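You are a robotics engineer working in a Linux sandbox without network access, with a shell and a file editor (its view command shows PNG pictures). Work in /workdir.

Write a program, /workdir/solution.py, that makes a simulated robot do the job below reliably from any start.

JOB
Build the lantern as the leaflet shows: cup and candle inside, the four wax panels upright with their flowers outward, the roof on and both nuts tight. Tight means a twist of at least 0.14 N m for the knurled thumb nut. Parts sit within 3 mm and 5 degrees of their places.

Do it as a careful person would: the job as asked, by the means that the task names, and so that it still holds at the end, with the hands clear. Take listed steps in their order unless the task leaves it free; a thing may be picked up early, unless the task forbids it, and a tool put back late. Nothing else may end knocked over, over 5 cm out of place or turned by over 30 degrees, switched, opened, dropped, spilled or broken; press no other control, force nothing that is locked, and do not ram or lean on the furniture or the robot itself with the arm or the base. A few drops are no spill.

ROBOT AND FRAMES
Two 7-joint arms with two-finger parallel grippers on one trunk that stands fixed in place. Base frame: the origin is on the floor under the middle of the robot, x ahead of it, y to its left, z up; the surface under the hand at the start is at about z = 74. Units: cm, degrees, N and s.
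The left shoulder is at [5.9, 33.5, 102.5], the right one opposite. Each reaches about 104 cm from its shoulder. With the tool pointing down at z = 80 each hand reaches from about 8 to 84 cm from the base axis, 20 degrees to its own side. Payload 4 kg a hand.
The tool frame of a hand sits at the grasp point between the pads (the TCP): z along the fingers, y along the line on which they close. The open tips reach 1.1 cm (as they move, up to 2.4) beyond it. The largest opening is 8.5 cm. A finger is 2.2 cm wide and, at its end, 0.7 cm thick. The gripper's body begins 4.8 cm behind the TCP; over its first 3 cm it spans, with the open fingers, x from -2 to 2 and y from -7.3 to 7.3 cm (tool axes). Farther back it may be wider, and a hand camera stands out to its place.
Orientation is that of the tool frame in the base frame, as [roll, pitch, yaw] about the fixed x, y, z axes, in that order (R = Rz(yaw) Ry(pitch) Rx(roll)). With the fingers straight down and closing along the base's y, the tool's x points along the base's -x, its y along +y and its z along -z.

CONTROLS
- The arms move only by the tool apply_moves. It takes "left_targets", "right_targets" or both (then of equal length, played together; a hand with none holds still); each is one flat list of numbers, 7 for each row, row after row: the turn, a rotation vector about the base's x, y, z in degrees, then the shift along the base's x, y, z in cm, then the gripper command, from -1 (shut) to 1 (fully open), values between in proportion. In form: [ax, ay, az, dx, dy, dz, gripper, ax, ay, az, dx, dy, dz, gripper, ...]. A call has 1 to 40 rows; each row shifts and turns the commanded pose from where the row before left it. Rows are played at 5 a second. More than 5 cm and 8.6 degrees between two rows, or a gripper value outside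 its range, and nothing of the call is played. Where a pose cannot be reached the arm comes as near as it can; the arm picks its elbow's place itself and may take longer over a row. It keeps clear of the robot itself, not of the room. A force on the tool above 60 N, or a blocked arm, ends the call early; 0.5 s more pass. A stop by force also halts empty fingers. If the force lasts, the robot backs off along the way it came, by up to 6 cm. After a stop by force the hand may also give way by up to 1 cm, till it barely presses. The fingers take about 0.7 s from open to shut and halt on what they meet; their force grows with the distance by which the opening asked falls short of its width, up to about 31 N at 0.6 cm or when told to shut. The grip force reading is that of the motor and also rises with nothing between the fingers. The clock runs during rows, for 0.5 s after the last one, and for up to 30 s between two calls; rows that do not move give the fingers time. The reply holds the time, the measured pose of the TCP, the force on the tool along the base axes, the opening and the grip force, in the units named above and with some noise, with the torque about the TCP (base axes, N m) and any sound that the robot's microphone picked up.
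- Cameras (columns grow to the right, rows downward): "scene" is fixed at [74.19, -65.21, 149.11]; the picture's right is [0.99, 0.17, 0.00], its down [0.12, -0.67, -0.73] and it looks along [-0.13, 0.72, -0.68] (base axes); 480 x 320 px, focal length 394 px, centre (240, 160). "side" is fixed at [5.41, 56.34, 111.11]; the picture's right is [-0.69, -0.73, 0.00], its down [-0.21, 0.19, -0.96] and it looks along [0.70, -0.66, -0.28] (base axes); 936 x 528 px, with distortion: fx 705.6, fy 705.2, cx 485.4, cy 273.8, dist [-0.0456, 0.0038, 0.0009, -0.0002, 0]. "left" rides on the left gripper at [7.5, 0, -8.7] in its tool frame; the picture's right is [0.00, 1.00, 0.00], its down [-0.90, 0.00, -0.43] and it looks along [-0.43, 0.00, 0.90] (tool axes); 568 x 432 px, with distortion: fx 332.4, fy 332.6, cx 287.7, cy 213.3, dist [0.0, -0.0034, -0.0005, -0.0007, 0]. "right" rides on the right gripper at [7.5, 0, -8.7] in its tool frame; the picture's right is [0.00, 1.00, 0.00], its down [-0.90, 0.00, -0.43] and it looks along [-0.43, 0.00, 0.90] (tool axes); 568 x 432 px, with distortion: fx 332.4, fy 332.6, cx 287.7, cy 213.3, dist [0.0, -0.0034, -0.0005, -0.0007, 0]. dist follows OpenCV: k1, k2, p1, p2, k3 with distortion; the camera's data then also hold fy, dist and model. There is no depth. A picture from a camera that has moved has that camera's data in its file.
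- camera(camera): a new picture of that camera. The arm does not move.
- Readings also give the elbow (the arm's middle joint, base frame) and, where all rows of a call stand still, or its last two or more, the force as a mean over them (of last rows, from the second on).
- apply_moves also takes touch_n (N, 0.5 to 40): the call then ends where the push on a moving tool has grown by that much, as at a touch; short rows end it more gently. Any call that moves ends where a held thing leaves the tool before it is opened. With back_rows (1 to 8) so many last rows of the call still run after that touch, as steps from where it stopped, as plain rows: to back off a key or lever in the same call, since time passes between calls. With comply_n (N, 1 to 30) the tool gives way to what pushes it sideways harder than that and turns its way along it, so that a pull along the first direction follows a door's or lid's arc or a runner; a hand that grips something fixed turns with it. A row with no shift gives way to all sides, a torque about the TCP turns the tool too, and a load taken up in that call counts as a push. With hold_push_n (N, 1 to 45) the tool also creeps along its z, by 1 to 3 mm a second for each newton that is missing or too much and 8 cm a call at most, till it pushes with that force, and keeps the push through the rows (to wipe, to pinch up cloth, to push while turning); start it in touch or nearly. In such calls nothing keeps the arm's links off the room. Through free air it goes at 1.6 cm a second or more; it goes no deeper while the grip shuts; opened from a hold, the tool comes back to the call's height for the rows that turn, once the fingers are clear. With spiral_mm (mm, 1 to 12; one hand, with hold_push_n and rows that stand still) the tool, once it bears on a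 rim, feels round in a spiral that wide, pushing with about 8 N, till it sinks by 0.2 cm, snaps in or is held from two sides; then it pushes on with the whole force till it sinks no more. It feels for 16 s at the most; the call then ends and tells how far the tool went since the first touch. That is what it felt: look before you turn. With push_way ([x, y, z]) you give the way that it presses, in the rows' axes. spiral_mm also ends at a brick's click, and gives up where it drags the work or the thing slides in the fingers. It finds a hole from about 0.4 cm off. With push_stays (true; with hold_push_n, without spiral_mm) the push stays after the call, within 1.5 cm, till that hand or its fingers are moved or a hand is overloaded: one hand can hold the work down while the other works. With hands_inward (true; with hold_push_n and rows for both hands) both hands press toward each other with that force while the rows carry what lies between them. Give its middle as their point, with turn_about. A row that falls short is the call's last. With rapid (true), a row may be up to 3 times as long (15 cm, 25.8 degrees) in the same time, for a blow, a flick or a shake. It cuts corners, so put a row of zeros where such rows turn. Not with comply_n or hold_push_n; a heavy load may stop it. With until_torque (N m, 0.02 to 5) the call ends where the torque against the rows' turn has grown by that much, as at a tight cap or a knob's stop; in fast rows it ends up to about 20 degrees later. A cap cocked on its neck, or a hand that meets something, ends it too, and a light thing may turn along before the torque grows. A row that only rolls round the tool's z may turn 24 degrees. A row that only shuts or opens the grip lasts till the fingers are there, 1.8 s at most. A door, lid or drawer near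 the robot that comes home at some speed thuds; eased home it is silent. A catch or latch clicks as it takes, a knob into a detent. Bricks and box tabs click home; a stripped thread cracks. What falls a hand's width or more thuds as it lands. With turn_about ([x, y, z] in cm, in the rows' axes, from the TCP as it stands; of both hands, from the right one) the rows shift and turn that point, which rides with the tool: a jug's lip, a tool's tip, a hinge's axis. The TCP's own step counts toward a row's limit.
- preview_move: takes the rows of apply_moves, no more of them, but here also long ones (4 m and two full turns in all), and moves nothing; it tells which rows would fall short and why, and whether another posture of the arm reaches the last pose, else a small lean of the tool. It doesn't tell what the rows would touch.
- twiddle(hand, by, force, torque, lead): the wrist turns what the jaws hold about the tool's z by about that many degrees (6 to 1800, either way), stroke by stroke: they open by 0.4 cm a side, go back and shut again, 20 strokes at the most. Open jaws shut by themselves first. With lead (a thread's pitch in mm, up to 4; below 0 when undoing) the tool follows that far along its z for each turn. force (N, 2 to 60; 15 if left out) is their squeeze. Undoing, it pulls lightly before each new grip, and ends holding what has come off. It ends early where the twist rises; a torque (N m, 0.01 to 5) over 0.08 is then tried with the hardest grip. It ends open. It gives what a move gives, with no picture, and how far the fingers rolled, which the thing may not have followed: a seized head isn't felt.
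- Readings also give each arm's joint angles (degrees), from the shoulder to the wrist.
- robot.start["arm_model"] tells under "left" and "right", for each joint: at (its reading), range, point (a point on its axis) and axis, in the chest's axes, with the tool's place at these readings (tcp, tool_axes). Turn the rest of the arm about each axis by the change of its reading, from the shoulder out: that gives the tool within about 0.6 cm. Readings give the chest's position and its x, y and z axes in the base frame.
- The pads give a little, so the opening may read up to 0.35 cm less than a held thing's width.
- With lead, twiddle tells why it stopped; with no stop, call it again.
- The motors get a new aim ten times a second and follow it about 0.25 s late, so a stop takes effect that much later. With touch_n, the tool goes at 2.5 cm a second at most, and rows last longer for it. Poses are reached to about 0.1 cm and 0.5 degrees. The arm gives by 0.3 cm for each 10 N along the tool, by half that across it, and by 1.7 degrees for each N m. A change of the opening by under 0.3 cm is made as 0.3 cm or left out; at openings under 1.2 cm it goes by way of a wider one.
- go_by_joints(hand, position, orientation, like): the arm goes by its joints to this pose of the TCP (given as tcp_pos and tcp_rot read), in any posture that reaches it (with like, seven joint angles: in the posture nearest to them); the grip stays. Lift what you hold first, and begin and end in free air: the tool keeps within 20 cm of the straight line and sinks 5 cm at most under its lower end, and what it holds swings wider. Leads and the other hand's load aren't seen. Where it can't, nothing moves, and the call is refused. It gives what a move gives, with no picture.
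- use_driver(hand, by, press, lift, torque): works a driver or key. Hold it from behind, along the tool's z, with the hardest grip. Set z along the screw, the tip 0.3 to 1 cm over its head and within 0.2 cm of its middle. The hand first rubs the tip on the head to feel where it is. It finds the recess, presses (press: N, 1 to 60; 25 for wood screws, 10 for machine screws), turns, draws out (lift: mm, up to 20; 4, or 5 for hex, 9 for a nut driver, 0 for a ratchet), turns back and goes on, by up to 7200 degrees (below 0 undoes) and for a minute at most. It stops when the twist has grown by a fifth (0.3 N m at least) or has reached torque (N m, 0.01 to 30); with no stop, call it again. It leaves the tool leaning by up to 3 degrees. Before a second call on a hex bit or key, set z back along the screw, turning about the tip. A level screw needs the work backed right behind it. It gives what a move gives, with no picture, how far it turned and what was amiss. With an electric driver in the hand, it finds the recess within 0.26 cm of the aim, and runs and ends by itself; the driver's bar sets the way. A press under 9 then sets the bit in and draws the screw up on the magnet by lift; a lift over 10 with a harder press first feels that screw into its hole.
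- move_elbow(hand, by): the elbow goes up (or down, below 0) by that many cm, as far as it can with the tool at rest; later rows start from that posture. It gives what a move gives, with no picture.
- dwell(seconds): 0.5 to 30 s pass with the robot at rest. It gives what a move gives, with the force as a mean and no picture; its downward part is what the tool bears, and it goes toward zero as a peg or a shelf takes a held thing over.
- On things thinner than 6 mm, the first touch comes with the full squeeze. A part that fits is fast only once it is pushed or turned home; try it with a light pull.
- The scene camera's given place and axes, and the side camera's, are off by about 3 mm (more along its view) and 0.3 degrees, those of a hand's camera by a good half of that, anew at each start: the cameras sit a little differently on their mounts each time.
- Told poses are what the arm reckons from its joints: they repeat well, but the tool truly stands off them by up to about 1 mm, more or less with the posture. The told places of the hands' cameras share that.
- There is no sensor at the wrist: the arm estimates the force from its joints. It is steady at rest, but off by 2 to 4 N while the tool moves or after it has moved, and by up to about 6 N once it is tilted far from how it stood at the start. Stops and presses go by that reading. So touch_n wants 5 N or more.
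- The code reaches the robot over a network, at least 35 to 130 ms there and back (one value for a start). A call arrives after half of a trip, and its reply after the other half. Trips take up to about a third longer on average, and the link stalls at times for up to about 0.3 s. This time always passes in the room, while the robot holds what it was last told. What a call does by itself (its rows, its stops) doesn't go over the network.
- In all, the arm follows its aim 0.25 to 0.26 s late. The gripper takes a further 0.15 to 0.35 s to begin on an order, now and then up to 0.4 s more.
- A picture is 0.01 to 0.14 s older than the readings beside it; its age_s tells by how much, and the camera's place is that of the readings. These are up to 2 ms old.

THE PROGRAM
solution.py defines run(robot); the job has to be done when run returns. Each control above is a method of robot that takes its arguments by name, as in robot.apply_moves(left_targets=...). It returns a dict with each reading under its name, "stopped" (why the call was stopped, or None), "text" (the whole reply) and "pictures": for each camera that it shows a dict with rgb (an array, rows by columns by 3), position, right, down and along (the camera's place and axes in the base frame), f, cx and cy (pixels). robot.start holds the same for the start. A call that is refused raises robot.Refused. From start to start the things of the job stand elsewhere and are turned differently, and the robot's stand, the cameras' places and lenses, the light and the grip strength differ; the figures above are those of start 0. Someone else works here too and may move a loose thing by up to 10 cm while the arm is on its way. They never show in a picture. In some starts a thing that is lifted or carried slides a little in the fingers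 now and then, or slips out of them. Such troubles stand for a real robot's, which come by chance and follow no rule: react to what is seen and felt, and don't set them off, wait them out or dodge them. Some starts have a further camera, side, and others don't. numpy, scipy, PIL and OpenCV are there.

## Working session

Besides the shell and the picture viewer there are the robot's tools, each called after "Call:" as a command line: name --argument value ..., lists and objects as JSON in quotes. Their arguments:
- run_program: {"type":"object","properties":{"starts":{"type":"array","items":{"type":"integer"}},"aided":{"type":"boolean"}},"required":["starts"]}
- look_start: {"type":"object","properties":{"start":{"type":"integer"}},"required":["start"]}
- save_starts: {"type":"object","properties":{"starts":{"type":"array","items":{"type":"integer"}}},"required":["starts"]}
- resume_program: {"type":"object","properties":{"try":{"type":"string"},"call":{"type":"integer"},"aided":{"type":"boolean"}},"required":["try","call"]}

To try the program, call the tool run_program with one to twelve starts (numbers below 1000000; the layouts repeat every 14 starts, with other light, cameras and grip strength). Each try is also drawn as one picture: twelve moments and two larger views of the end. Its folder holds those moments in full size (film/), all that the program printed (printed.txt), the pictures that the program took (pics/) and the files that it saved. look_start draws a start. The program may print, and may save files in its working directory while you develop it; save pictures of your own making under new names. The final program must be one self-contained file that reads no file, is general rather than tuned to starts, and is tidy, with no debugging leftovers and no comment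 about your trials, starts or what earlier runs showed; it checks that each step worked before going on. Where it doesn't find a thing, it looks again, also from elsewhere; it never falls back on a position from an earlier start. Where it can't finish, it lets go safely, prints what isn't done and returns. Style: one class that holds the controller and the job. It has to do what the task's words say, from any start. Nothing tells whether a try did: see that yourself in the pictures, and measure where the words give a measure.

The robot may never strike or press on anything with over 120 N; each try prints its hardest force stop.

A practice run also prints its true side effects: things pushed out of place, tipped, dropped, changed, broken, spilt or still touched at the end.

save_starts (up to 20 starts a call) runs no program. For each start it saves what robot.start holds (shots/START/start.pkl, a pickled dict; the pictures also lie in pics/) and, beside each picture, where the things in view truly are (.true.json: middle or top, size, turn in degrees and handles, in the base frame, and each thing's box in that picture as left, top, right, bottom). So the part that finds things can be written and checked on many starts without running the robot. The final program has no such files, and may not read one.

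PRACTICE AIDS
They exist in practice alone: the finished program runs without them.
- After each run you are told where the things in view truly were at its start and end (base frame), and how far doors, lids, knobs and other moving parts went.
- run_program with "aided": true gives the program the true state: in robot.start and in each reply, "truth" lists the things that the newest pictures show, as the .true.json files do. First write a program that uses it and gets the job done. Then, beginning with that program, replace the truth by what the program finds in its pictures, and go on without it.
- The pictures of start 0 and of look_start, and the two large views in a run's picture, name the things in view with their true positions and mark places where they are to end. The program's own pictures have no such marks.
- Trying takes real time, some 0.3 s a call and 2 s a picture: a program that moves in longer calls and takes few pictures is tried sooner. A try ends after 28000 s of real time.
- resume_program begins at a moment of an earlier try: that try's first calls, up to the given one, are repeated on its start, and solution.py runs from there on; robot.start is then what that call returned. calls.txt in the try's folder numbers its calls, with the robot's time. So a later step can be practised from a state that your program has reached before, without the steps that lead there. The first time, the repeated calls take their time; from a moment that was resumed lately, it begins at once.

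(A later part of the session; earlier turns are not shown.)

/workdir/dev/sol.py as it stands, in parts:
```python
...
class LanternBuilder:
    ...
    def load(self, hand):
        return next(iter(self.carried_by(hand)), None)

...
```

```bash
cd /workdir && sed -n 440,860p src/b_job.py
```

```text
        if not self.sight(views, name, 0.35):
            raise Trouble(f'the {name} does not show in its seat')
        if kind_of(name) == 'panel':
            self.face_panel(views, name)
        error = inv(seat) @ self.things[name].local
        centre = KINDS[kind_of(name)].height / 2 * UP
        if norm(put(error, centre) - centre) > PARTS[kind_of(name)].leeway or norm(turn_of(error)) > 5:
            raise Trouble(f'the {name} does not sit as it should')

    def sight_carrier(self, views, name):
        """Refines the pose of the block or the frame, which goes by its roof once that is on."""
        marker = 'roof' if name == 'frame' and 'roof' in self.done else name
        before = self.where(marker)
        match = fit(views, KINDS[marker].shape, before, STRAYS[None].slack, self.shapes(marker))
        if match.support < 0.4:
            raise Trouble(f'the {name} is no longer where it was')
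        self.record(name, match.T @ inv(before) @ self.where(name))

    def sight_stud(self, view, seat):
        """Corrects the frame's place by the stud of one seat."""
        stud = self.where('frame') @ pose((*seat[:2, 3], 0))
        match = fit([view], STUD, stud, (0.15, 0.15, 0, 0, 0, 0), self.shapes('frame'), reaches=(5, 3, 2))
        if match.support > 0.5:
            self.record('frame', match.T @ inv(stud) @ self.where('frame'))

    def find_holes(self, hand):
        """Finds which corners of the held roof have the holes."""
        self.move(hand, self.within_reach(hand, raised(self.tool(hand), 3.0)), 1.0)
        view = self.look(hand)
        self.check_load(view, hand)
        roof = self.where('roof')
        contrast = spot_contrast(view, put(roof, at_height(POST * CORNERS, ROOF_PLATE / 2)), 0.12, 0.7)
        if contrast[1::2].max() > contrast[::2].max():
            self.record('roof', roof @ pose(turn=90 * UP), hand)

    # ------------------------------------------------------------ planning

    def grips(self, name, leans):
        """The poses in which the tool can hold a part."""
        part, T = PARTS[kind_of(name)], self.where(name)
        for lean, hold, heading in product(leans, part.holds, part.headings):
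            sine = np.sin(np.radians(lean))
            tips = np.r_[hold, part.tips + 0.7 * abs(sine)] + 0.55 * (part.top - part.tips) * sine * toward(heading)
            yield T @ drawn_back(downward(tips, heading, lean), tip_reach(part.width))

    def hover_over(self, name, grip, gap=3.0):
        """The pose behind a grip in which the finger tips stand clear of the part by a gap."""
        return drawn_back(grip, KINDS[kind_of(name)].height - PARTS[kind_of(name)].tips + gap)

    def strain(self, hand, T):
        """A cost that grows toward the arm's limits. A hand that leans forward needs more of its last joint."""
        wrist, spin = self.to_wrist(hand, T), self.spin(hand, T) * (1 + 1.5 * max(T[2, 0], 0))
        return (spin / 110) ** 4 + (max(norm(wrist) - 64, 32 - wrist[0], 0) / 5) ** 2

    def good_grips(self, name, leans=(0,)):
        """(cost, hand, grip) for each grip that a hand reaches without touching other things."""
        obstacles = joined(*self.shapes(name))
        opening = PARTS[kind_of(name)].width + 2 * FINGER_PLAY
        for grip in self.grips(name, leans):
            hover = self.hover_over(name, grip)
            hands = [hand for hand in HANDS if self.reaches(hand, grip, hover)]
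            room = min(self.clearance(T, opening, obstacles) for T in (grip, hover)) if hands else 0
            repeats = sum(norm(grip - tried) < 1 for tried in self.tried)
            cost = 3 * max(2.0 - room, 0) ** 2 + (180 - tilt_of(grip)) / 5 + 2 * repeats
            yield from ((cost + self.strain(hand, grip), hand, grip) for hand in hands if room > 0.2)

    def free_seats(self, name, turns=None):
        """The poses in the frame that a part may take: at the seat that it is in, or else at the empty ones."""
        part = PARTS[kind_of(name)]
        users = [[other for other in self.carried_by('frame') if kind_of(other) == kind_of(name)
                  and norm(self.things[other].local[:2, 3] - seat[:2, 3]) < 2] for seat in part.seats]
        wanted = [name] if [name] in users else []
        return [seat @ pose(turn=turn * UP) for seat, user in zip(part.seats, users) if user == wanted
                for turn in turns or part.turns]

    def ways_to_fit(self, name):
        """(cost, name, hand, grip, seat) for each way to take a part and seat it with one hand."""
        kind, frame = kind_of(name), self.where('frame')
        for (cost, hand, grip), seat in product(self.good_grips(name), self.free_seats(name)):
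            hold = inv(self.where(name)) @ grip
            heading = bearing(hold[:3, 0])
            end = frame @ seat @ pose(turn=-heading * (kind != 'panel') * UP) @ hold
            if (hand in self.calibrated and self.reaches(hand, end, raised(end, rise_over(kind, seat)))
                    and (kind != 'roof' or abs(wrap(4 * heading)) < 1)):
                yield cost + self.strain(hand, end), name, hand, grip, seat

    def gaps(self, name, points):
        """The distances, seen from above, between points and a thing on the table."""
        x, y, _ = np.moveaxis(put(inv(self.where(name)), points), -1, 0)
        half = {'frame': (5.7, 5.7), 'roof': (5.8, 5.8), 'block': (4.8, 9.2), 'leaflet': (21, 10)}.get(name)
        if half is None:
            return np.hypot(x, y) - KINDS[kind_of(name)].radius
        y = y - 10 * (name == 'leaflet')
        return np.hypot(np.maximum(abs(x) - half[0], 0), np.maximum(abs(y) - half[1], 0))

    def free_places(self, name):
        """Poses on the table, clear of the other things, where a thing can be set down; with their gaps."""
        kind = KINDS[kind_of(name)]
        grid = floor_grid(WORK_MIDDLE, WORK_SPAN, 1.0)[..., :2].reshape(-1, 2)
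        grid = grid[np.max(grid @ self.table[:, :2].T + self.table[:, 2], 1) < -max(kind.radius, 6.0)]
        if 'leaflet' in self.things:
            grid = grid[put(inv(self.where('leaflet')), at_height(grid, TABLE_Z))[:, 1] < 0]
        others = [other for other in self.carried_by(None) if other != name]
        turns = range(0, 360, 45) if kind_of(name) in LYING else (0, -14, 14, -28, 28, 45) if kind.period else [0]
        for turn in turns:
            turned = pose(turn=(bearing(self.where(name)[:3, 0]) + turn) * UP)
            points = at_height(grid, TABLE_Z)[:, None] + put(turned, footprint(kind_of(name)))
            gaps = np.min([self.gaps(other, points) for other in others], (0, 2))
            yield from ((pose((*place, TABLE_Z)) @ turned, gap) for place, gap in zip(grid, gaps) if gap > 1.5)

    def lift_needed(self, name, goal):
        """How high a thing has to be lifted to pass straight to a goal; a hand that swings far passes over all."""
        start = self.where(name)
        ends = [put(T, footprint(kind_of(name))) for T in (start, goal)]
        path = np.linspace(*ends, 2 + int(norm(goal[:3, 3] - start[:3, 3]) / 1.5))[1:]
        swings = norm(turn_of(goal @ inv(start))) > 50
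        met = [other for other in self.carried_by(None)
               if other != name and (self.gaps(other, path).min() < 0.8 or (swings and other != 'leaflet'))]
        tops = [self.top_of(each) for other in met for each in (other, *self.carried_by(other))]
        return 1.5 + max(tops, default=TABLE_Z) - TABLE_Z

    def ways_to_move(self, name, worth, leans=LEANS, tipped=pose()):
        """(name, hand, grip, goal, lift) for moves of a thing to free places on the table, the best first.

        worth(pose) is the cost of a place, or None to rule it out; tipped is the pose on the thing that rests there.
        """
        def fits(hand, grip, end, lift):
            up, over = raised(grip, lift), raised(end, lift)
            return (tilt_of(end) > 120 and abs(end[2, 1]) < 0.05 and self.reaches(hand, end, over)
                    and self.strain(hand, end) < 3 and self.clearance(end, opening, obstacles) > 1
                    and all(self.clearance(T, opening, obstacles) > 0.2
                            for T in straight(up, over, 4.0, self.swing(hand, up, over))))

        start, obstacles = self.where(name), joined(*self.shapes(name))
        opening = PARTS[kind_of(name)].width + 2 * FINGER_PLAY
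        grips = [(hand, grip) for _, hand, grip in sorted(self.good_grips(name, leans), key=itemgetter(0))
                 if self.strain(hand, grip) < 3][:12]
        places = [(cost + 3 * max(3.5 - gap, 0) ** 2 + norm(T[:3, 3] - start[:3, 3])
                   + 0.05 * norm(turn_of(T @ inv(start))), T @ inv(tipped))
                  for T, gap in self.free_places(name) if grips and (cost := worth(T)) is not None]
        places = [(cost, T, self.lift_needed(name, T)) for cost, T in sorted(places, key=itemgetter(0))[:1500]]
        for _, goal, lift in sorted(places, key=lambda place: place[0] + 2 * place[2]):
            yield from islice(((name, hand, grip, goal, lift) for hand, grip in grips
                               if fits(hand, grip, goal @ inv(start) @ grip, lift)), 1)

    def supposing(self, places, answer):
        """What answer() would be if things stood in other places on the table, or (None) were gone."""
        known = self.things
        gone = [name for name, T in places.items() if T is None]
        self.things = {name: Record(carrier=None, local=places[name]) if name in places else thing
                       for name, thing in known.items() if name not in gone and thing.carrier not in gone}
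        result = answer()
        self.things = known
        return result

    def leading_to(self, wanted, moves, gone=()):
        """Those of some moves after which wanted() would hold, with some other things gone."""
        return ((name, hand, grip, goal, lift) for name, hand, grip, goal, lift in islice(moves, 100)
                if self.supposing({name: goal, **dict.fromkeys(gone)}, wanted))

    def detours(self, name, moves, worth=None):
        """Moves that open a way for moves() of a thing: its own to a place of some worth, or those of other parts."""
        def handy(T):
            return 0 if self.crew(T) and not any(np.round(T[:2, 3]) % 3) else None

        def opened():
            return any(moves())

        yield from self.leading_to(opened, self.ways_to_move(name, worth or handy))
        others = [other for other in self.carried_by(None) if kind_of(other) in PARTS and other not in (name, 'frame')]
        for group in chain(combinations(others, 1), combinations(others, 2)):
            if self.supposing(dict.fromkeys(group), opened):
                yield from self.leading_to(opened, self.ways_to_move(group[0], handy), group[1:])

    def way_in(self, hand, carrier, seat):
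        """The poses of the load on its carrier on the way into a seat: the start, then stages of (way, force).

        A panel is a close fit between two posts, so it goes into the frame with one corner first.
        """
        name = self.load(hand)
        entry = BLOCK_TOP if carrier == 'block' else PARTS[kind_of(name)].entry
        depth = entry - seat[2, 3]
        home = [(raised(seat, min(depth, 0.3)), 0.4), (raised(seat, -0.45), 0.12)]
        if (kind_of(name), carrier) != ('panel', 'frame'):
            return raised(seat, depth + 0.3), [([(raised(seat, max(depth - 0.5, 0.3)), 0.15), *home], TOUCH)]
        side = np.sign((self.where('frame') @ seat)[:3, 0] @ (self.shoulder[hand] - self.where('frame')[:3, 3]))

        def tipped(outward, down, angle):
            crossing = pose((side * (PANEL_HALF + outward), 0, depth), (0, side * angle, 0))
            return seat @ crossing @ pose((-side * PANEL_HALF, 0, -down))

        return tipped(-0.17, -0.3, 8), [([(tipped(-0.17, 0.36, 8), 0.15)], TOUCH),
                                        ([(tipped(0.12, 0.36, 8), 0.1), (tipped(0.14, 0.95, 5), 0.15),
                                          (tipped(0, 1.4, 0), 0.15)], TOUCH + 2), (home, TOUCH + 3)]

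    # ------------------------------------------------------------ handling

    def pick(self, hand, name, grip):
        """Looks at a part from close by, takes it and checks that it is between the pads."""
        part = PARTS[kind_of(name)]
        hold = inv(self.where(name)) @ grip
        self.tried.append(grip)
        self.park(other_hand(hand))
        self.travel(hand, self.hover_over(name, grip))
        self.set_fingers(hand, part.width + 2 * FINGER_PLAY)
        for doubt in (0.0, 0.3, 0.3):
            before = grip
            if not self.sight([self.look(hand)], name):
                raise Trouble(f'the {name} is no longer where it was')
            grip = self.where(name) @ hold
            if norm(grip[:3, 3] - before[:3, 3]) < doubt:
                break
            self.move(hand, self.hover_over(name, grip, 1.5), 1.0)
        arrived = self.approach(hand, grip)
        if arrived:
            self.set_fingers(hand, 0)
        if not arrived or abs(self.opening(hand) - part.width + 0.05) > 0.25:
            self.let_go(hand, name)
            raise Trouble(f'the fingers missed the {name}')
        if self.things[name].carrier != 'frame':
            self.origin[kind_of(name)] = self.things[name]
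        error = inv(self.tool(hand)) @ grip
        centred = pose(error[:3, 3] * [1, 0, 1], turn_of(error) * [0, 1, 0])
        self.record(name, self.tool(hand) @ centred @ inv(hold), hand)

    def let_go(self, hand, name):
        """Opens the fingers and draws them clear of a part."""
        self.set_fingers(hand, PARTS[kind_of(name)].width + 2 * FINGER_PLAY)
        clear = self.within_reach(hand, self.hover_over(name, self.tool(hand)))
        self.play(hand, self.rows(hand, straight(self.tool(hand), clear, 1.0)) + self.still(hand))

    def set_down(self, hand, goal, lift):
        """Carries the load at a height to a pose on the table and leaves it there."""
        name = self.load(hand)
        end = goal @ inv(self.things[name].local)
        self.travel(hand, raised(end, lift), end[2, 3] + lift)
        self.feel(hand, [(raised(end, 0.6), 0.5), (raised(end, -0.3), 0.15)], 2 * TOUCH)
        if self.tool(hand)[2, 3] - end[2, 3] > 1.2:
            raise Trouble(f'something is in the way of the {name}')
        self.record(name, goal)
        self.let_go(hand, name)

    def shift(self, name, moves, worth=None):
        """Makes the first of moves() of a thing on the table, or else a move that opens a way for one."""
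        for part, hand, grip, goal, lift in chain(moves(), self.detours(name, moves, worth)):
            self.pick(hand, part, grip)
            self.set_down(hand, goal, lift)
            return
        raise Trouble(f'there is no way to put the {name} where it is needed')

    def seat(self, hand, carrier, seat):
        """Carries the load to a seat in the frame or the block and lowers it in, taking aim anew if it sticks."""
        name = self.load(hand)
        kind = kind_of(name)
        rise = rise_over(kind, seat)
        aside = pose((-3.5 if kind == 'roof' else 0, 0, 0))
        for nudge in NUDGES:
            self.travel(hand, raised(self.where(carrier) @ seat @ inv(self.things[name].local), rise) @ aside)
            view = self.look(hand)
            self.check_load(view, hand)
            self.sight_carrier([view], carrier)
            if kind == 'nut':
                self.sight_stud(view, seat)
            hold = self.things[name].local
            aim = pose(self.tool(hand)[:3, :2] @ nudge) @ self.where(carrier)
            start, stages = self.way_in(hand, carrier, seat)
            self.move(hand, raised(aim @ seat @ inv(hold), rise - 0.3))
            if self.approach(hand, aim @ start @ inv(hold), hold[:3, 3]):
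                for way, force in stages:
                    if self.feel(hand, [(aim @ T @ inv(hold), pace) for T, pace in way], force):
                        break
            if self.where(name)[2, 3] - (aim @ seat)[2, 3] < PARTS[kind].short:
                return
            self.move(hand, raised(self.tool(hand), (aim @ start)[2, 3] - self.where(name)[2, 3]), 0.5)
        raise Trouble(f'the {name} does not go into its seat')

    def put_back(self, hand):
        """Returns the load to where it was taken from."""
        name = self.load(hand)
        origin = self.origin[kind_of(name)]
        if origin.carrier is None:
            self.set_down(hand, origin.local, self.free_height(name))
        else:
            self.seat(hand, origin.carrier, origin.local)
            self.things[name] = origin
            self.let_go(hand, name)

    def put_aside(self, hand):
        """Stands the load on the roomiest free place away from where the hand is."""
        name = self.load(hand)
        places = [(-gap, T) for T, gap in self.free_places(name)
                  if hand in self.crew(T) and norm((T - self.tool(hand))[:2, 3]) > 8]
        if not places:
            raise Trouble(f'there is no free place for the {name}')
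        self.set_down(hand, cheapest(places)[1], self.free_height(name))

    def tighten(self, hand):
        """Runs a nut down its stud and tells whether it came to rest with the twist that the job asks for."""
        def resists(angle, torque):
            stopped = self.order('twiddle', hand=hand, by=angle, force=20.0, torque=torque, lead=NUT_PITCH)
            self.finger_order[hand] = 2 * self.opening(hand) / FULL_OPENING - 1
            return 'torque' in (stopped or '')

        part = PARTS['nut']
        slide = self.tool(hand)[2, 3] - (TABLE_Z + part.seats[0][2, 3] + part.tips + tip_reach(part.width))
        if slide > 0.25:
            self.set_fingers(hand, part.width + FINGER_PLAY)
            self.move(hand, raised(self.tool(hand), -slide), 0.2)
        return any(resists(1800.0, SNUG) and (resists(120.0, TIGHT) or resists(60.0, SNUG)) for _ in range(6))

    # ------------------------------------------------------------ the job

    def ready_frame(self):
        """Moves the frame until a hand that takes each panel reaches all round it, and calibrates the hands."""
        def takers():
            return [{hand for _, hand, _ in self.good_grips(name)} for name in PANELS if name in self.things]

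        def serves():
            return all(self.crew(self.where('frame'), 6.5) & hands for hands in takers())

        def worth(T):
            crew, helpers = self.crew(T, 6.5), self.crew(T, 0.8)
            return 4 * (2 - len(crew)) + 8 * (2 - len(helpers)) if all(crew & hands for hands in needed) else None

        needed = self.supposing({'frame': None}, takers)
        while not self.done and not serves():
            self.shift('frame', lambda: self.leading_to(serves, self.ways_to_move('frame', worth)))
        for hand in sorted(self.crew(self.where('frame')) - self.calibrated):
            self.calibrate(hand)

    def fetch(self, name):
        """Sets a part down where a hand that reaches its seat can take it."""
        def worth(T):
            return 0 if hands & self.crew(T, 2.5) else 6 if hands & self.crew(T) else None

        if name in PANELS:
            raise Trouble(f'there is no way to fit the {name}')
        crews = [self.crew(self.where('frame') @ seat) for seat in self.free_seats(name)]
        hands = self.calibrated & set().union(*crews)
        self.shift(name, lambda: self.leading_to(lambda: any(self.ways_to_fit(name)), self.ways_to_move(name, worth)))

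    def tip(self, name):
        """Tips a fallen part by a quarter turn toward standing, or else lays it where there is room for that."""
        def tippings():
            return self.ways_to_move(name, lambda T: 0, [TIPPING_LEAN], KINDS[kind_of(name)].tipped)

        def worth(T):
            grip = T @ hold
            handy = any(self.reaches(hand, grip) and self.strain(hand, grip) < 1 for hand in HANDS)
            return 0 if handy and self.clearance(drawn_back(grip, 3), 5.5, obstacles) > 1.5 else None

        obstacles = joined(*self.shapes(name))
        hold = inv(self.where(name)) @ next(self.grips(name, [TIPPING_LEAN]))
        self.shift(name, tippings, worth)

    def install(self, names):
        """Takes the handiest of some like parts to its place in the frame, or else fetches one nearer."""
        ways = [way for name in names if name in self.things for way in self.ways_to_fit(name)]
        if not ways:
            self.fetch(names[0])
            return
        _, name, hand, grip, seat = cheapest(ways)
        kind, threaded = kind_of(name), self.on_stud(name)
        self.pick(hand, name, grip)
        if not KINDS[kind].period:
            self.record(name, pose(self.where(name)[:3, 3], bearing(grip[:3, 0]) * UP), hand)
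        if kind == 'roof':
            self.find_holes(hand)
            _, seat = cheapest((self.strain(hand, self.where('frame') @ each @ inv(self.things[name].local)), each)
                               for each in self.free_seats(name))
        if not threaded:
            self.seat(hand, 'frame', seat)
        if kind == 'nut':
            seat = pose((*seat[:2, 3], POST_TOP + ROOF_PLATE))
        self.record(name, self.where('frame') @ seat, 'frame')
        tight = kind != 'nut' or self.tighten(hand)
        self.let_go(hand, name)
        if not tight:
            raise Trouble(f'the {name} does not get tight')
        self.inspect(hand, name, seat)
        self.record(name, self.where('frame') @ seat, 'frame')
        self.done.append(name)

    def empty_hands(self):
        for hand in filter(self.load, HANDS):
            try:
                self.put_back(hand)
            except Trouble as trouble:
                print(f'Setback: {trouble}.')
            if self.load(hand):
                self.put_aside(hand)

    def build(self):
        for _ in range(SETBACKS):
            try:
                self.empty_hands()
                self.survey()
                self.ready_frame()
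                if lying := [name for name in self.things if kind_of(name) in LYING]:
                    self.tip(lying[0])
                    continue
                while self.next_parts():
                    self.install(self.next_parts())
                break
            except (Trouble, self.robot.Refused) as trouble:
                print(f'Setback: {trouble}.')
        try:
            self.empty_hands()
            self.park_both()
        except (Trouble, self.robot.Refused) as trouble:
            print(f'The hands could not be put away: {trouble}.')
        undone = [name for step in STEPS for name in step if name not in self.done]
        print('Not done: ' + ', '.join(undone) + '.' if undone else 'The lantern is built.')


def run(robot):
    LanternBuilder(robot).build()
```

```bash
cd /workdir && ls runs/022_start259 runs/022_start259/pics && cat dev/exp_block.py && cat runs/022_start259/printed.txt | head -40 && python - <<'E'
import pickle
s=pickle.load(open('shots/0/start.pkl','rb'))
import pprint
pprint.pprint(s['arm_model']['left'])
E
```

```text
runs/022_start259:
calls.txt
film
film.png
log.txt
pics
printed.txt
solution.py

runs/022_start259/pics:
083_scene.json
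083_scene.png
085_scene.json
085_scene.png
087_scene.json
087_scene.png


def run(robot):
    b = _B[0] = LanternBuilder.__new__(LanternBuilder)
    b.robot = robot; b.readings = dict(robot.start); b.finger_order = {'left': -1.0, 'right': 1.0}; b.things = {}
    b.shoulder = {'left': np.array([5.9, 33.5, 102.5]), 'right': np.array([5.9, -33.5, 102.5])}
    goal = pose((-0.35, -30.48, 6.1)) @ b.tool('left')
    def show():
        r = b.readings
        print(r['clock'], r['left_tcp_pos'], r['left_tcp_rot'], r['left_wrist_force'], r['left_joint angles'], r['left_elbow'], r['right_elbow'], r['stopped'] if 'stopped' in r else '')
    show()
    for step in (lambda: b.travel('left', goal, goal[2, 3]), lambda: b.play('left', b.still('left') * 5), lambda: b.move('left', raised(b.tool('left'), 5.9), 2.5)):
        try: step()
        except Trouble as t: print(t)
        show(); print([l for l in b.readings['text'].split('\n') if not l.startswith(('left_', 'right_', 'clock', 'chest'))])
        robot.camera(camera='scene')
118.6 [69.35, 20.47, 82.22] [179.7, -20.0, -7.4] [1.2, 1.3, -0.6] [10.8, 45.9, -1.3, 84.8, 4.1, 29.4, -7.4] [35.8, 27.9, 131.8] [16.69, -34.4, 143.2] None
the left hand did not get where it was sent
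122.0 [68.54, -9.75, 86.28] [-179.5, -18.8, -7.8] [0.7, 1.2, -10.7] [40.1, 60.4, 5.6, 43.7, 5.5, 60.1, -32.4] [34.41, 9.8, 123.21] [16.69, -34.4, 143.2] None
["left joints allow a turn about the tool's z of: [220.0, -160.0]"]
123.8 [68.58, -9.73, 86.28] [-179.5, -18.7, -7.9] [-0.3, 1.1, -8.5] [40.0, 60.4, 5.6, 43.6, 5.6, 60.1, -32.1] [34.4, 9.88, 123.22] [16.69, -34.4, 143.2] None
["left joints allow a turn about the tool's z of: [220.0, -160.0]"]
stopped in row 3 (left hand): the arm was blocked; the commanded pose is now the measured one
125.6 [68.17, -9.07, 86.78] [-178.3, -15.8, -8.0] [2.5, -0.4, -9.6] [39.3, 61.8, 5.2, 38.7, 5.0, 66.7, -31.1] [35.1, 9.9, 122.29] [16.69, -34.4, 143.2] stopped in row 3 (left hand): the arm was blocked; the commanded pose is now the measured one
["left joints allow a turn about the tool's z of: [220.0, -160.0]", 'stops so far: 1', 'stopped in row 3 (left hand): the arm was blocked; the commanded pose is now the measured one']
{'at': [-15.28, 28.11, -47.22, 83.69, 20.77, 77.12, 146.86],
 'axis': [[0.0, 0.0, -1.0],
          [-0.2635, 0.9647, 0.0],
          [0.4546, 0.1241, 0.882],
          [0.4455, 0.8258, -0.3458],
          [0.8166, -0.5332, -0.2212],
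          [0.5467, 0.8373, 0.0],
          [0.0015, -0.001, -1.0]],
 'point': [[6.0, 33.0, -12.84],
           [5.86, 33.52, 0.0],
           [15.25, 36.75, 18.56],
           [24.53, 38.83, 37.33],
           [41.27, 27.19, 32.94],
           [49.91, 21.53, 30.6],
           [49.92, 21.5, 13.85]],
 'range': [[-175.0, 175.0],
           [-126.0, 126.0],
           [-175.0, 175.0],
           [2.0, 145.0],
           [-175.0, 175.0],
           [-117.0, 117.0],
           [-175.0, 175.0]],
 'slides': [False, False, False, False, False, False, False],
 'tcp': [49.95, 21.48, -0.35],
 'tool_axes': [[-1.0, 0.0, -0.0015],
               [0.0, 1.0, -0.001],
               [0.0015, -0.001, -1.0]]}
```

```bash
cd /workdir && cat dev/harness.py dev/exp_scramble.py dev/lg.sh dev/lt.sh dev/summ.py dev/rv.py
```

```text
# ---- dev harness (not part of the final program)
import pickle, traceback, time as _time
np.set_printoptions(suppress=True, linewidth=200, precision=2)
_LOG = open('log.txt', 'w'); _VIEWS = []; _B = [None]; _N = [0]
_SH={'lantern frame':'frame','candle cup':'cup','votive candle':'candle','flower wax panel':'panel','lantern roof':'roof','knurled thumb nut':'nut','slotted panel block':'block','lantern leaflet':'leaflet'}
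def _w(*a):
    print(*a, file=_LOG); _LOG.flush()
def _f(a):
    if isinstance(a, np.ndarray) and a.shape == (4, 4):
        return f'<{a[:3,3]} y{bearing(a[:3,0]):.1f} t{min(tilt_of(a),180-tilt_of(a)):.1f}>'
    if isinstance(a, Record): return 'rec'
    if isinstance(a, (list, tuple)) and a and isinstance(a[0], Record): return f'{len(a)} recs'
    if isinstance(a, float): return f'{a:.2f}'
    if callable(a): return 'fn'
    return str(a)
_fit0 = fit
def fit(views, shape, T, slack, *a, **k):
    r = _fit0(views, shape, T, slack, *a, **k)
    kind = next((n for n, q in KINDS.items() if q.shape is shape), 'other')
    _w(f'      fit {kind} sup {r.support:.2f} n {r.count} d {r.T[:3,3]-T[:3,3]} r {turn_of(r.T@inv(T))} -> {_f(r.T)}')
    return r
_fm0 = fit_mount
def fit_mount(*a):
    r = _fm0(*a); _w(f'      mount sup {r.support:.2f} {r.mount[:3,3]} {turn_of(r.mount)} frame {_f(r.T)}'); return r
class _Robot:
    def __init__(s, robot): s._r = robot; s.start = robot.start
    def __getattr__(s, name):
        f = getattr(s._r, name)
        if not callable(f) or name == 'Refused': return f
        def g(**k):
            r = f(**k); _N[0] += 1
            if name == 'camera':
                b = _B[0]; tr = r.get('truth') or []
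                tr = tr['things'] if isinstance(tr, dict) else tr
                _VIEWS.append(dict(hand=k['camera'], picture=r['pictures'][k['camera']], readings={q: v for q, v in b.readings.items() if q not in ('pictures', 'truth')},
                                   things={n: b.where(n) for n in b.things}, carriers={n: t.carrier for n, t in b.things.items()}, mount=dict(b.mount), truth=tr, call=_N[0]))
                _w(f'    #{_N[0]} VIEW {len(_VIEWS)-1}', ' '.join(f"{_SH.get(t['name'])}{t['centre']}y{t['yaw']:.0f}" + (f"t{t['tilt']}" if t.get('tilt') else '') for t in tr))
            else:
                h = k.get('hand') or ('left' if 'left_targets' in k else 'right')
                n = len(k.get(h + '_targets', [])) // 7
                if h + '_tcp_pos' in r:
                    _w(f"    #{_N[0]} {name[:5]} {h[0]} n{n} t{r['clock']} p{r[h+'_tcp_pos']} r{r[h+'_tcp_rot']} F{r[h+'_wrist_force']} w{r[h+'_gripper_width']} g{r[h+'_gripper_force']} J3,7 {r[h+'_joint angles'][2]},{r[h+'_joint angles'][6]}", 'TOUCH' if 'as was asked' in (r['stopped'] or '') else (r['stopped'] or '')[:250], f"L{_f(_B[0].where(_B[0].load(h)) if 0 else pose(r[h+'_tcp_pos'], Rotation.from_euler('xyz', r[h+'_tcp_rot'], degrees=True).as_rotvec(degrees=True)) @ _B[0].things[_B[0].load(h)].local)}" if _B[0].load(h) else '')
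                extra = [l for l in r['text'].split('\n') if not l.startswith(('left_', 'right_', 'clock', 'chest', 'stopped in row', 'left joints', 'right joints'))]
                if extra: _w('        TEXT', ' | '.join(extra)[:900])
            return r
        return g
def _trace(name):
    f = getattr(LanternBuilder, name)
    def g(self, *a, **k):
        _w(f'  > {name}', *[_f(x) for x in a])
        try: r = f(self, *a, **k)
        except Trouble as e:
            _w(f'  ! {name}: {e}'); raise
        if r is not None and not isinstance(r, (list, Record)): _w(f'  < {name}', _f(r))
        return r
    setattr(LanternBuilder, name, g)
for _n in ('survey', 'pick', 'shift', 'seat', 'install', 'let_go', 'tighten', 'ready_frame', 'calibrate', 'put_back', 'inspect', 'set_down', 'tip', 'find_dropped'):
    if hasattr(LanternBuilder, _n): _trace(_n)
SETBACKS = 5
_ps0 = panel_slide
def panel_slide(*a):
    r = _ps0(*a); _w(f'      slide {r:.2f}'); return r
_fs0 = flower_share
def flower_share(*a):
    r = _fs0(*a); _w(f'      flowers side {a[2]} {r[0]:.2f} area {r[1]:.0f}'); return r
_insp = LanternBuilder.inspect
def _inspect(self, hand, name, seat):
    try: _insp(self, hand, name, seat)
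    finally:
        if name in self.things:
            er = inv(seat) @ self.things[name].local; c = KINDS[kind_of(name)].height / 2 * UP
            _w(f'  INSPECT {name} {put(er, c) - c} {turn_of(er)}')
LanternBuilder.inspect = _inspect
def _verdict(robot):
    seen = {}
    for cam in ('scene',):
        tr = robot.camera(camera=cam).get('truth') or []
        tr = tr['things'] if isinstance(tr, dict) else tr
    _w('FINAL', ' '.join(f"{_SH.get(t['name'])}{t['centre']}y{t['yaw']:.0f}" + (f"t{t['tilt']}" if t.get('tilt') else '') for t in tr))
def run(robot):
    b = _B[0] = LanternBuilder(_Robot(robot)); t = _time.process_time()
    try: b.build()
    except Exception:
        _w(traceback.format_exc()); print(traceback.format_exc()[-400:])
    _verdict(robot)
    _w('END', b.done, 'cpu', _time.process_time() - t, {n: _f(b.where(n)) for n in b.things})
    for v in _VIEWS:
        v['picture'] = dict(v['picture']); v['picture']['rgb'] = cv2.imencode('.png', v['picture']['rgb'])[1]
    pickle.dump(_VIEWS, open('views.pkl', 'wb'))
_fp0 = fit_posture
def fit_posture(*a):
    global fit
    f = fit; fit = _fit0
    try: r = _fp0(*a)
    finally: fit = f
    _w(f'      POSTURE {r[0]} sup {r[1].support:.2f} {_f(r[1].T)}'); return r


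def _scramble(b, rng):
    """dev: the robot itself scatters the parts before the job"""
    b.survey()
    for name in rng.permutation(['frame', 'roof', 'cup', 'candle', *NUTS]).tolist():
        box_ = {'frame': ((50, -25), (76, 18)), 'roof': ((60, -30), (90, 5))}.get(name, ((33, -36), (92, 32)))
        try:
            for _ in range(12):
                aim = rng.uniform(*box_)
                if np.max(b.table[:, :2] @ aim + b.table[:, 2]) > -3 or norm(aim) > 92: continue
                far = max(min(b.span(h, T) for h in HANDS) for T in (b.where(name), pose((*aim, 74))))
                leans = [0] if far < 68 else [10, 20] if far < 76 else [30, 40, 50]
                move = next(b.ways_to_move(name, lambda T: 30 * d if (d := norm(T[:2, 3] - aim)) < 5 else None, leans), None)
                if move:
                    b.pick(move[1], name, move[2]); b.set_down(move[1], move[3], move[4]); break
        except Trouble as t:
            print('scramble:', t); b.empty_hands(); b.survey()
    b.park_both()
    _w('SCRAMBLED')


_build0 = LanternBuilder.build
def _build(self):
    _scramble(self, np.random.default_rng(int(abs(self.readings['left_tcp_pos'][0] * 100 + self.readings['left_tcp_pos'][1] * 1000 + self.readings['left_joint angles'][6] * 7))))
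    readings, order = self.readings, self.finger_order
    fallen = [n for n in self.things if kind_of(n) in LYING]
    if fallen: print('fallen in scramble', fallen)
    self.__init__(self.robot); self.readings, self.finger_order = readings, order
    _build0(self)
LanternBuilder.build = _build
#!/bin/sh
# lg.sh RUNPREFIX  : compact log
sed -e 's/\(VIEW [0-9]*\) .*/\1/' -e 's/  */ /g' -e 's/, /,/g' /workdir/runs/$1*/log.txt
#!/bin/sh
# lt.sh RUN : log with only nut/candle truth, without posture fits
sed -e 's/\(VIEW [0-9]*\) .*\(candle[^ ]* [^ ]* [^ ]*\) .*roof[^ ]* [^ ]* [^ ]*/\1 \2/' -e 's/\(VIEW [0-9]*\) .*roof[^ ]* [^ ]* [^ ]*/\1/' -e 's/block\[.*//' -e 's/  */ /g' -e 's/, /,/g' -e 's/ apply / /' /workdir/runs/$1*/log.txt | grep -v "fit \(frame\|block\|roof\|cup\)\|flowers\|^ fit *$"
import sys,glob,re
for d in sorted(sum([glob.glob(f'/workdir/runs/{a}*') for a in sys.argv[1:]],[])):
    L=open(d+'/log.txt').read().split('\n'); out=[]; cur=None; low=[]
    for i,l in enumerate(L):
        if l.startswith('  > seat'): cur=[prev,0,None]; out.append(cur)
        if l.startswith('  > pick'): prev=l.split()[3][:4]+l.split()[2][0].upper()
        if l.startswith('  > shift'): out.append(['SHIFT-'+l.split()[2][:4],-1,None])
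        if l.startswith('  > survey'): out.append(['SURVEY',-1,None]); cur=None
        if l.startswith('  > let_go') or l.startswith('  > tighten'): cur=None
        if cur and 'VIEW' in l: cur[1]+=1
        m=re.search(r'L<\[ *\S+ +\S+ +(\S+) *\]',l)
        if cur and m: cur[2]=m.group(1)
        m=re.search(r'fit (\w+) sup (\S+) n (\d+)',l)
        if m and float(m.group(2))<0.6 and not any('VIEW' not in q and 'fit' not in q for q in []): low.append(f'{m.group(1)[:4]}{m.group(2)}')
        if l.startswith('  ! ') and not L[i-1].startswith('  ! '): out.append(['!!'+l[4:70],-1,None])
        if 'heard' in l: out.append(['HEARD'+l.split('heard:')[1][:12],-1,None])
    print(d.split('/')[-1],' '.join(a+(f'x{n}' if n>1 else '')+(f'@{z[1:]}' if z else '') for a,n,z in out),'| low:',*low[:12])
"""helpers to replay logged views"""
import sys,pickle,json,glob; sys.path.insert(0,'/workdir/dev')
import sol as S
from sol import *
from PIL import Image
np.set_printoptions(suppress=True,linewidth=170,precision=3)
def load(run):
    d=sorted(glob.glob(f'/workdir/runs/{run}*'))[0]
    V=pickle.load(open(d+'/views.pkl','rb'))
    for e in V: e['picture']['rgb']=cv2.imdecode(e['picture']['rgb'],1)
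    return V
def tool(e):
    h=e['hand']; T=pose(e['readings'][h+'_tcp_pos']); T[:3,:3]=Rotation.from_euler('xyz',e['readings'][h+'_tcp_rot'],degrees=True).as_matrix(); return T
def view(e,mount=None):
    return make_view(e['picture'],tool(e),e['mount'].get(e['hand'],np.eye(4)) if mount is None else mount,e['readings'][e['hand']+'_gripper_width'])
def shapes(e,*but): return [moved(KINDS[kind_of(n)].shape,T) for n,T in e['things'].items() if n not in but]
def overlay(v,items,z=2,gain=1.0):
    im=cv2.resize(np.clip(v.rgb*gain,0,255).astype(np.uint8),None,fx=z,fy=z,interpolation=cv2.INTER_CUBIC)
    for shape,around in items:
        l=outline(v,shape,around); e,f=find_edges(v,l,2)
        for p,q,ok in zip(l.pixels,e,f):
            cv2.circle(im,tuple(np.round(((p+.5)*z-.5)*16).astype(int)),16,(0,255,0) if ok and norm(p-q)<.8 else (255,0,0),-1,cv2.LINE_AA,4)
    return im
def crop(im,c,z,w,h):
    u,v=(np.array(c)*z).astype(int); im=np.pad(im,((h,h),(w,w),(0,0))); u=np.clip(u,0,im.shape[1]-2*w); v=np.clip(v,0,im.shape[0]-2*h)
    return im[v+h-h//2:v+h+h//2,u+w-w//2:u+w+w//2]
def sheet(ims,nc,fn='/tmp/a.png',w=1500):
    while len(ims)%nc: ims.append(np.zeros_like(ims[0]))
    im=Image.fromarray(np.vstack([np.hstack(ims[i:i+nc]) for i in range(0,len(ims),nc)]))
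    if im.width>w: im=im.resize((w,im.height*w//im.width),Image.LANCZOS)
    im.save(fn)
def raw(V,idx,nc=3,w=1500):
    ims=[]
    for i in idx:
        im=V[i]['picture']['rgb'].copy(); cv2.putText(im,str(i),(4,22),0,.8,(255,255,0),2); ims.append(im)
    sheet(ims,nc,w=w)
if __name__=='__main__':
    raw(load(sys.argv[1]),[int(a) for a in sys.argv[2].split(',')],int(sys.argv[3]) if len(sys.argv)>3 else 3)
```

View /workdir/runs/022_start259/pics/085_scene.png

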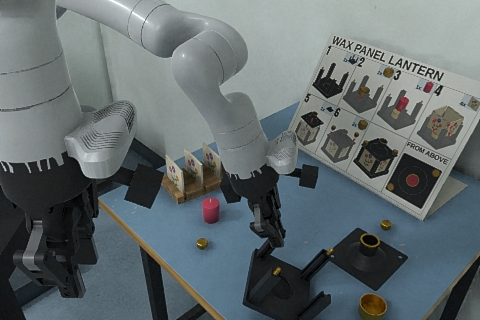

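```bash
cd /workdir && tail -8 runs/022_start259/calls.txt | cut -c1-250; python - <<'E'
import pickle
s=pickle.load(open('shots/7/start.pkl','rb'))
print(s['chest position'], s['text'][:1500])
E
```

```text
62 117.2 s apply_moves
63 118.6 s apply_moves
64 122.0 s apply_moves
65 122.1 s camera
66 123.8 s apply_moves
67 123.9 s camera
68 125.6 s apply_moves
69 125.7 s camera
[0.0, -0.01, 102.48] clock: 0.0
left_tcp_pos: [45.33, 30.03, 109.54]
left_tcp_rot: [-180.0, 0.0, 180.0]
left_wrist_force: [0.0, 0.0, 0.0]
left_ft_torque: [0.0, 0.0, 0.0]
left_gripper_width: 8.51
left_gripper_force: 0.1
left_joint angles: [131.7, -43.6, 76.0, 86.4, 43.2, 102.2, 130.6]
left_elbow: [25.8, 53.61, 133.4]
right_tcp_pos: [45.18, -8.54, 105.73]
right_tcp_rot: [-180.0, 0.0, -180.0]
right_wrist_force: [0.0, 0.0, 0.0]
right_ft_torque: [0.0, 0.0, 0.0]
right_gripper_width: 8.51
right_gripper_force: 0.1
right_joint angles: [18.6, 22.6, -20.4, 77.5, 7.8, 81.2, 141.3]
right_elbow: [21.31, -28.48, 141.41]
chest position: [0.0, -0.01, 102.48]
chest axes: [[1.0, -0.0002, 0.0], [0.0002, 1.0, 0.0], [0.0, 0.0, 1.0]]
```

```bash
cd /workdir && cp src/a_vision.py dev/a_v7.py && cp src/b_job.py dev/b_v7.py && sh dev/lt.sh 021_start257 | grep -n "VIEW 9[3-8]\|POSTURE\|^ *[>!<]" | sed -n '/VIEW 93/,$p' | head -50 | cut -c1-200; cat dev/t_post2.py; grep -h "fit nut" runs/020_start24*/log.txt | awk '{print $6, $4}' | sort -n | awk '{a[int($1/10)]++; s[int($1/10)]+=$2} END{for(k in a) print k*10, a[k], s[k]/a[k]}' | sort -n
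```

```text
632: #413 VIEW 93 candle[60.3,-3.6,77.8]y-178 nut[57.0,-9.4,83.8]y43 nut[70.0,-15.7,75.0]y172t51 leaflet[86.3,10.6,87.3]y-41 
633: > find_dropped 4 recs nut 1
635: #415 VIEW 94 candle[60.3,-3.6,77.8]y-178 nut[57.0,-9.4,83.8]y43 nut[70.0,-15.7,75.0]y172t51 leaflet[86.3,10.6,87.3]y-41 
637: #417 VIEW 95 candle[60.3,-3.6,77.8]y-178 nut[57.0,-9.4,83.8]y43 nut[70.0,-15.7,75.0]y172t51 leaflet[86.3,10.6,87.3]y-41 
639: #419 VIEW 96 candle[60.3,-3.6,77.8]y-178 nut[57.0,-9.4,83.8]y43 nut[70.0,-15.7,75.0]y172t51 leaflet[86.3,10.6,87.3]y-41 
640: POSTURE nut sup 0.71 <[ 70.08 -15.56 74. ] y12.3 t0.0>
641: < find_dropped True
642: > ready_frame
643: > install ['nut 1']
644: > pick right nut 1 <[ 70.08 -15.56 76.89] y-62.7 t0.0>
647: #422 VIEW 97 candle[60.3,-3.6,77.8]y-178 nut[57.0,-9.4,83.8]y43 nut[70.0,-15.7,75.0]y172t51 leaflet[86.3,10.6,87.3]y-41 
649: ! pick: the nut 1 is no longer where it was
650: ! install: the nut 1 is no longer where it was
from rv import *
import re
for run in sys.argv[1:]:
  for d in sorted(glob.glob(f'/workdir/runs/{run}*')):
    V=load(d.split('/')[-1]); L=open(d+'/log.txt').read(); seen=set()
    for m in re.finditer(r'> find_dropped \d+ recs (\w+).*?VIEW (\d+)',L,re.S):
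        kind=m.group(1); a=int(m.group(2)); e=V[a]; around=[s for s in shapes(e)]
        close=[altered(view(x),screens=around) for x in V[a:a+3]]
        c=np.mean([tool(x)[:2,3] for x in V[a:a+3]],0)
        tr=min([t for t in e['truth'] if kind in t['name'] and 'cup' not in t['name']],key=lambda t:norm(np.array(t['centre'][:2])-c))
        key=(tuple(tr['centre']),tr.get('tilt'))
        if key in seen: continue
        seen.add(key)
        sc,T=search(close,kind,tr['centre'][:2],4,0.2)[0]
        p,mt=fit_posture(close,kind,T,around)
        print(d[-10:],a,tr['centre'],tr.get('tilt'),'->',p,round(mt.support,2),mt.T[:2,3],round(bearing(mt.T[:3,0])),'score',round(sc,2),[round(max(fit(close,KINDS[k].shape,T@pose(turn=y*UP),(1,1,0,0,0,15),around).support for y in range(0,KINDS[k].period or 1,30)),2) for k in (kind,*FALLEN[kind])])
30 1 0.5
40 1 0.33
50 37 0.798919
60 5 0.426
70 7 0.528571
80 28 0.815
90 12 0.7625
100 24 0.844583
110 6 0.818333
120 1 0.88
130 2 0.855
140 1 0.76
150 7 0.831429
170 1 0.83
200 1 0.88
210 1 0.83
220 1 0.84
230 1 0.88
340 1 0.79
360 1 0.8
```

```bash
cd /workdir && cat dev/mock.py dev/mock4.py
```

```text
"""offline kinematic test of the planner: no physics, no pictures"""
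from rv import *
import time
LAY=pickle.load(open('/workdir/dev/layouts.pkl','rb')); TAB=pickle.load(open('/workdir/dev/tables.pkl','rb'))
STARTS={n:{k:v for k,v in pickle.load(open(f'/workdir/shots/{n}/start.pkl','rb')).items() if k!='pictures'} for n in range(14)}
class R:
    class Refused(Exception): pass
class Mock(LanternBuilder):
    def __init__(s,n,rng):
        r=R(); r.start=STARTS[n]
        super().__init__(r); s.log=[]; s.T={h:s.home[h] for h in HANDS}; s.n=n; s.w={h:8.5 for h in HANDS}; s.warn={}; s.target=None
        for h in HANDS: s.readings[h+'_joint angles']=[0]*7
        nuts=iter(NUTS)
        for k,c,y in LAY[n]:
            T=pose((*c[:2],74),y*UP)
            if k=='leaflet': T=T@pose((0,-9.4,0))
            if k=='panel': continue
            s.record(next(nuts) if k=='nut' else k,T)
        for name,y in zip(PANELS,SLOTS): s.record(name,s.where('block')@pose((0,y,SLOT_FLOOR),180*rng.integers(2)*UP),'block')
        if n in TAB: s.table=TAB[n]['table']
        else: s.table=ConvexHull(put(s.where('leaflet'),at_height(box(-33,35,-46,14),0))[:,:2]).equations
        s.mount={h:np.eye(4) for h in HANDS}
    def tool(s,h): return s.T[h]
    def opening(s,h): return s.w[h]
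    def note(s,key,val):
        key=f'{key}@{s.target}'; s.warn[key]=min(s.warn.get(key,99),round(float(val),1))
    def order(s,control,**k):
        if control!='apply_moves': return 'torque'
        h='left' if 'left_targets' in k else 'right'; rows=np.reshape(k[h+'_targets'],(-1,7)); load=s.load(h)
        skip=[n for n in s.things if n==load or (n==s.target and not load)]
        obs={n:moved(KINDS[kind_of(n)].shape,s.where(n)) for n in s.things if n not in skip}; allobs=joined(*obs.values())
        for r in rows:
            if norm(r[:3])>8.6 or norm(r[3:6])>5: s.note('ROW',-norm(r[3:6]))
            T=s.T[h].copy(); T[:3,:3]=pose(turn=r[:3])[:3,:3]@T[:3,:3]; T[:3,3]+=r[3:6]; s.T[h]=T
            sg=1 if h=='right' else -1; J=s.readings[h+'_joint angles']; j=J[6]*sg; J[6]=sg*(j+wrap(s.spin(h,T)-j))
            if abs(J[6])>172: s.note('J7',-abs(J[6]))
            w=(r[6]+1)/2*8.5
            s.w[h]=PARTS[kind_of(s.target)].width if w==0 else w
            d=norm(s.to_wrist(h,T))
            if d>73.2: s.note('far',-d)
            if d<33: s.note('near',d)
            if norm(T[:2,3]-s.T[other_hand(h)][:2,3])<17: s.note('hands',norm(T[:2,3]-s.T[other_hand(h)][:2,3]))
            if s.clearance(T,s.w[h],allobs)<0.5:
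                for n,o in obs.items():
                    c=s.clearance(T,s.w[h],o)
                    if c<(0.5 if n=='leaflet' else -0.3): s.note('hit '+n,c)
            B=hand_balls(s.w[h]); low=np.min(put(T,B[:,:3])[:,2]-B[:,3])-74
            if low<-0.35: s.note('table',low)
            if load and 'leaflet' in obs:
                c=distance(obs['leaflet'],put(s.where(load),footprint(kind_of(load)))).min()
                if c<0.5: s.note('load-leaflet',c)
    def look(s,h): return None
    def sight(s,*a): return True
    def face_panel(s,*a): return True
    def check_load(s,*a): pass
    def sight_stud(s,*a): pass
    def sight_carrier(s,*a): pass
    def survey(s):
        s.target='survey'; s.park_both()
        for hand,places in LOOKOUTS[0].items():
            s.park(other_hand(hand)); s.set_fingers(hand,FULL_OPENING)
            for reach,angle,lean in places:
                s.travel(hand,downward((*(s.shoulder[hand]+reach*toward(angle))[:2],HIGH),angle,lean),HIGH)
    def calibrate(s,h): s.target='cal'; s.look_around(h,s.where('frame')); s.calibrated.add(h)
    def park(s,h):
        if norm(s.tool(h)[:3,3]-s.home[h][:3,3])>1: s.travel(h,s.home[h])
    def pick(s,h,name,grip):
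        s.target=name; s.log.append(f'{name}:{h[0]}'); super().pick(h,name,grip)
    def set_down(s,h,goal,lift):
        s.log.append(f'->{goal[:2,3].round()}l{lift:.0f}'); super().set_down(h,goal,lift)
    def seat(s,h,carrier,seat):
        super().seat(h,carrier,seat); s.log.append(f's{s.strain(h,s.T[h]):.0f}')
    def find_holes(s,h):
        if np.random.rand()<.5: s.record('roof',s.where('roof')@pose(turn=90*UP),h)
    def tighten(s,h): return True
    def job(s,event=None):
        s.survey(); s.ready_frame(); k=0
        while s.next_parts():
            if event: event(s)
            s.install(s.next_parts()); k+=1
            if k>25: raise Trouble('loop')
        s.park_both()
def nudge(b,name,rng,far=10):
    for _ in range(200):
        d=rng.uniform(3,far)*toward(rng.uniform(0,360)); T=pose(d)@b.where(name)@pose(turn=rng.uniform(-20,20)*UP)
        pts=put(T,footprint(kind_of(name)) if name!='block' else at_height(square_ring(4.8,9.2,8),0))
        if np.max(pts[:,:2]@b.table[:,:2].T+b.table[:,2])>-1: continue
        if all(b.gaps(o,pts).min()>1.0 for o in b.carried_by(None) if o!=name):
            b.record(name,T); return T
def short(b): return ' '.join(b.log).replace('panel ','p').replace('nut ','n').replace('.','')
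if __name__=='__main__':
    rng=np.random.default_rng(0)
    for n in map(int,sys.argv[1:]) if sys.argv[1:] else range(14):
        b=Mock(n,rng); t=time.process_time()
        try: b.job(); r='ok'
        except Trouble as e: r=str(e)
        print(n,r,round(time.process_time()-t,1),short(b),b.warn)
"""random new layouts"""
from mock import *
def outline_of(b,name):
    return put(b.where(name),footprint(kind_of(name)) if name!='block' else at_height(square_ring(4.8,9.2,8),0))
def scatter(b,rng,gap=2.0):
    names=['block','frame','roof','cup','candle',*NUTS]; old={n:b.where(n) for n in names}; pan={n:b.things.pop(n) for n in PANELS}
    for n in names: del b.things[n]
    for n in names:
        for _ in range(2000):
            if n=='block': T=pose((*rng.uniform((43,3),(59,24)),74),rng.uniform(-75,-25)*UP)
            elif n=='frame': T=pose((*rng.uniform((50,-25),(76,18)),74),rng.uniform(-180,180)*UP)
            elif n=='roof': T=pose((*rng.uniform((62,-30),(92,2)),74),rng.uniform(-180,180)*UP)
            else: T=pose((*rng.uniform((33,-36),(94,30)),74))
            if norm(T[:2,3])>93: continue
            b.record(n,T); pts=outline_of(b,n)
            if np.max(pts[:,:2]@b.table[:,:2].T+b.table[:,2])<-2 and put(inv(b.where('leaflet')),pts)[:,1].max()<-1 and all(b.gaps(o,pts).min()>gap for o in b.carried_by(None) if o!=n): break
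            del b.things[n]
        else: b.things.update(pan); return False
    b.things.update(pan); return True
def make(seed):
    rng=np.random.default_rng(seed)
    while True:
        b=Mock(seed%14,rng)
        if scatter(b,rng): return b
if __name__=='__main__':
    if len(sys.argv)==1:
        for n in range(14):
            b=Mock(n,np.random.default_rng(0)); N=b.carried_by(None)
            g=sorted((round(b.gaps(o,outline_of(b,m)).min(),1),m,o) for m in N if m!='leaflet' for o in N if o!=m)
            print(n,g[0],g[2], [round(-np.max(outline_of(b,m)[:,:2]@b.table[:,:2].T+b.table[:,2]),1) for m in N if m!='leaflet'])
        sys.exit()
    bad=0; A,N=int(sys.argv[1]),int(sys.argv[2])
    for k in range(A,A+N):
        b=make(k); lay=' '.join(f'{n[:3]}{b.where(n)[:2,3].round()}' for n in b.carried_by(None)).replace('.','').replace(' ]',']')
        try: b.job(); r='ok'
        except Trouble as e: r=str(e)
        if r!='ok' or b.warn: bad+=1; print(k,r,lay,short(b) if r!='ok' else '',b.warn,flush=True)
    print('bad',bad,'of',N)
```

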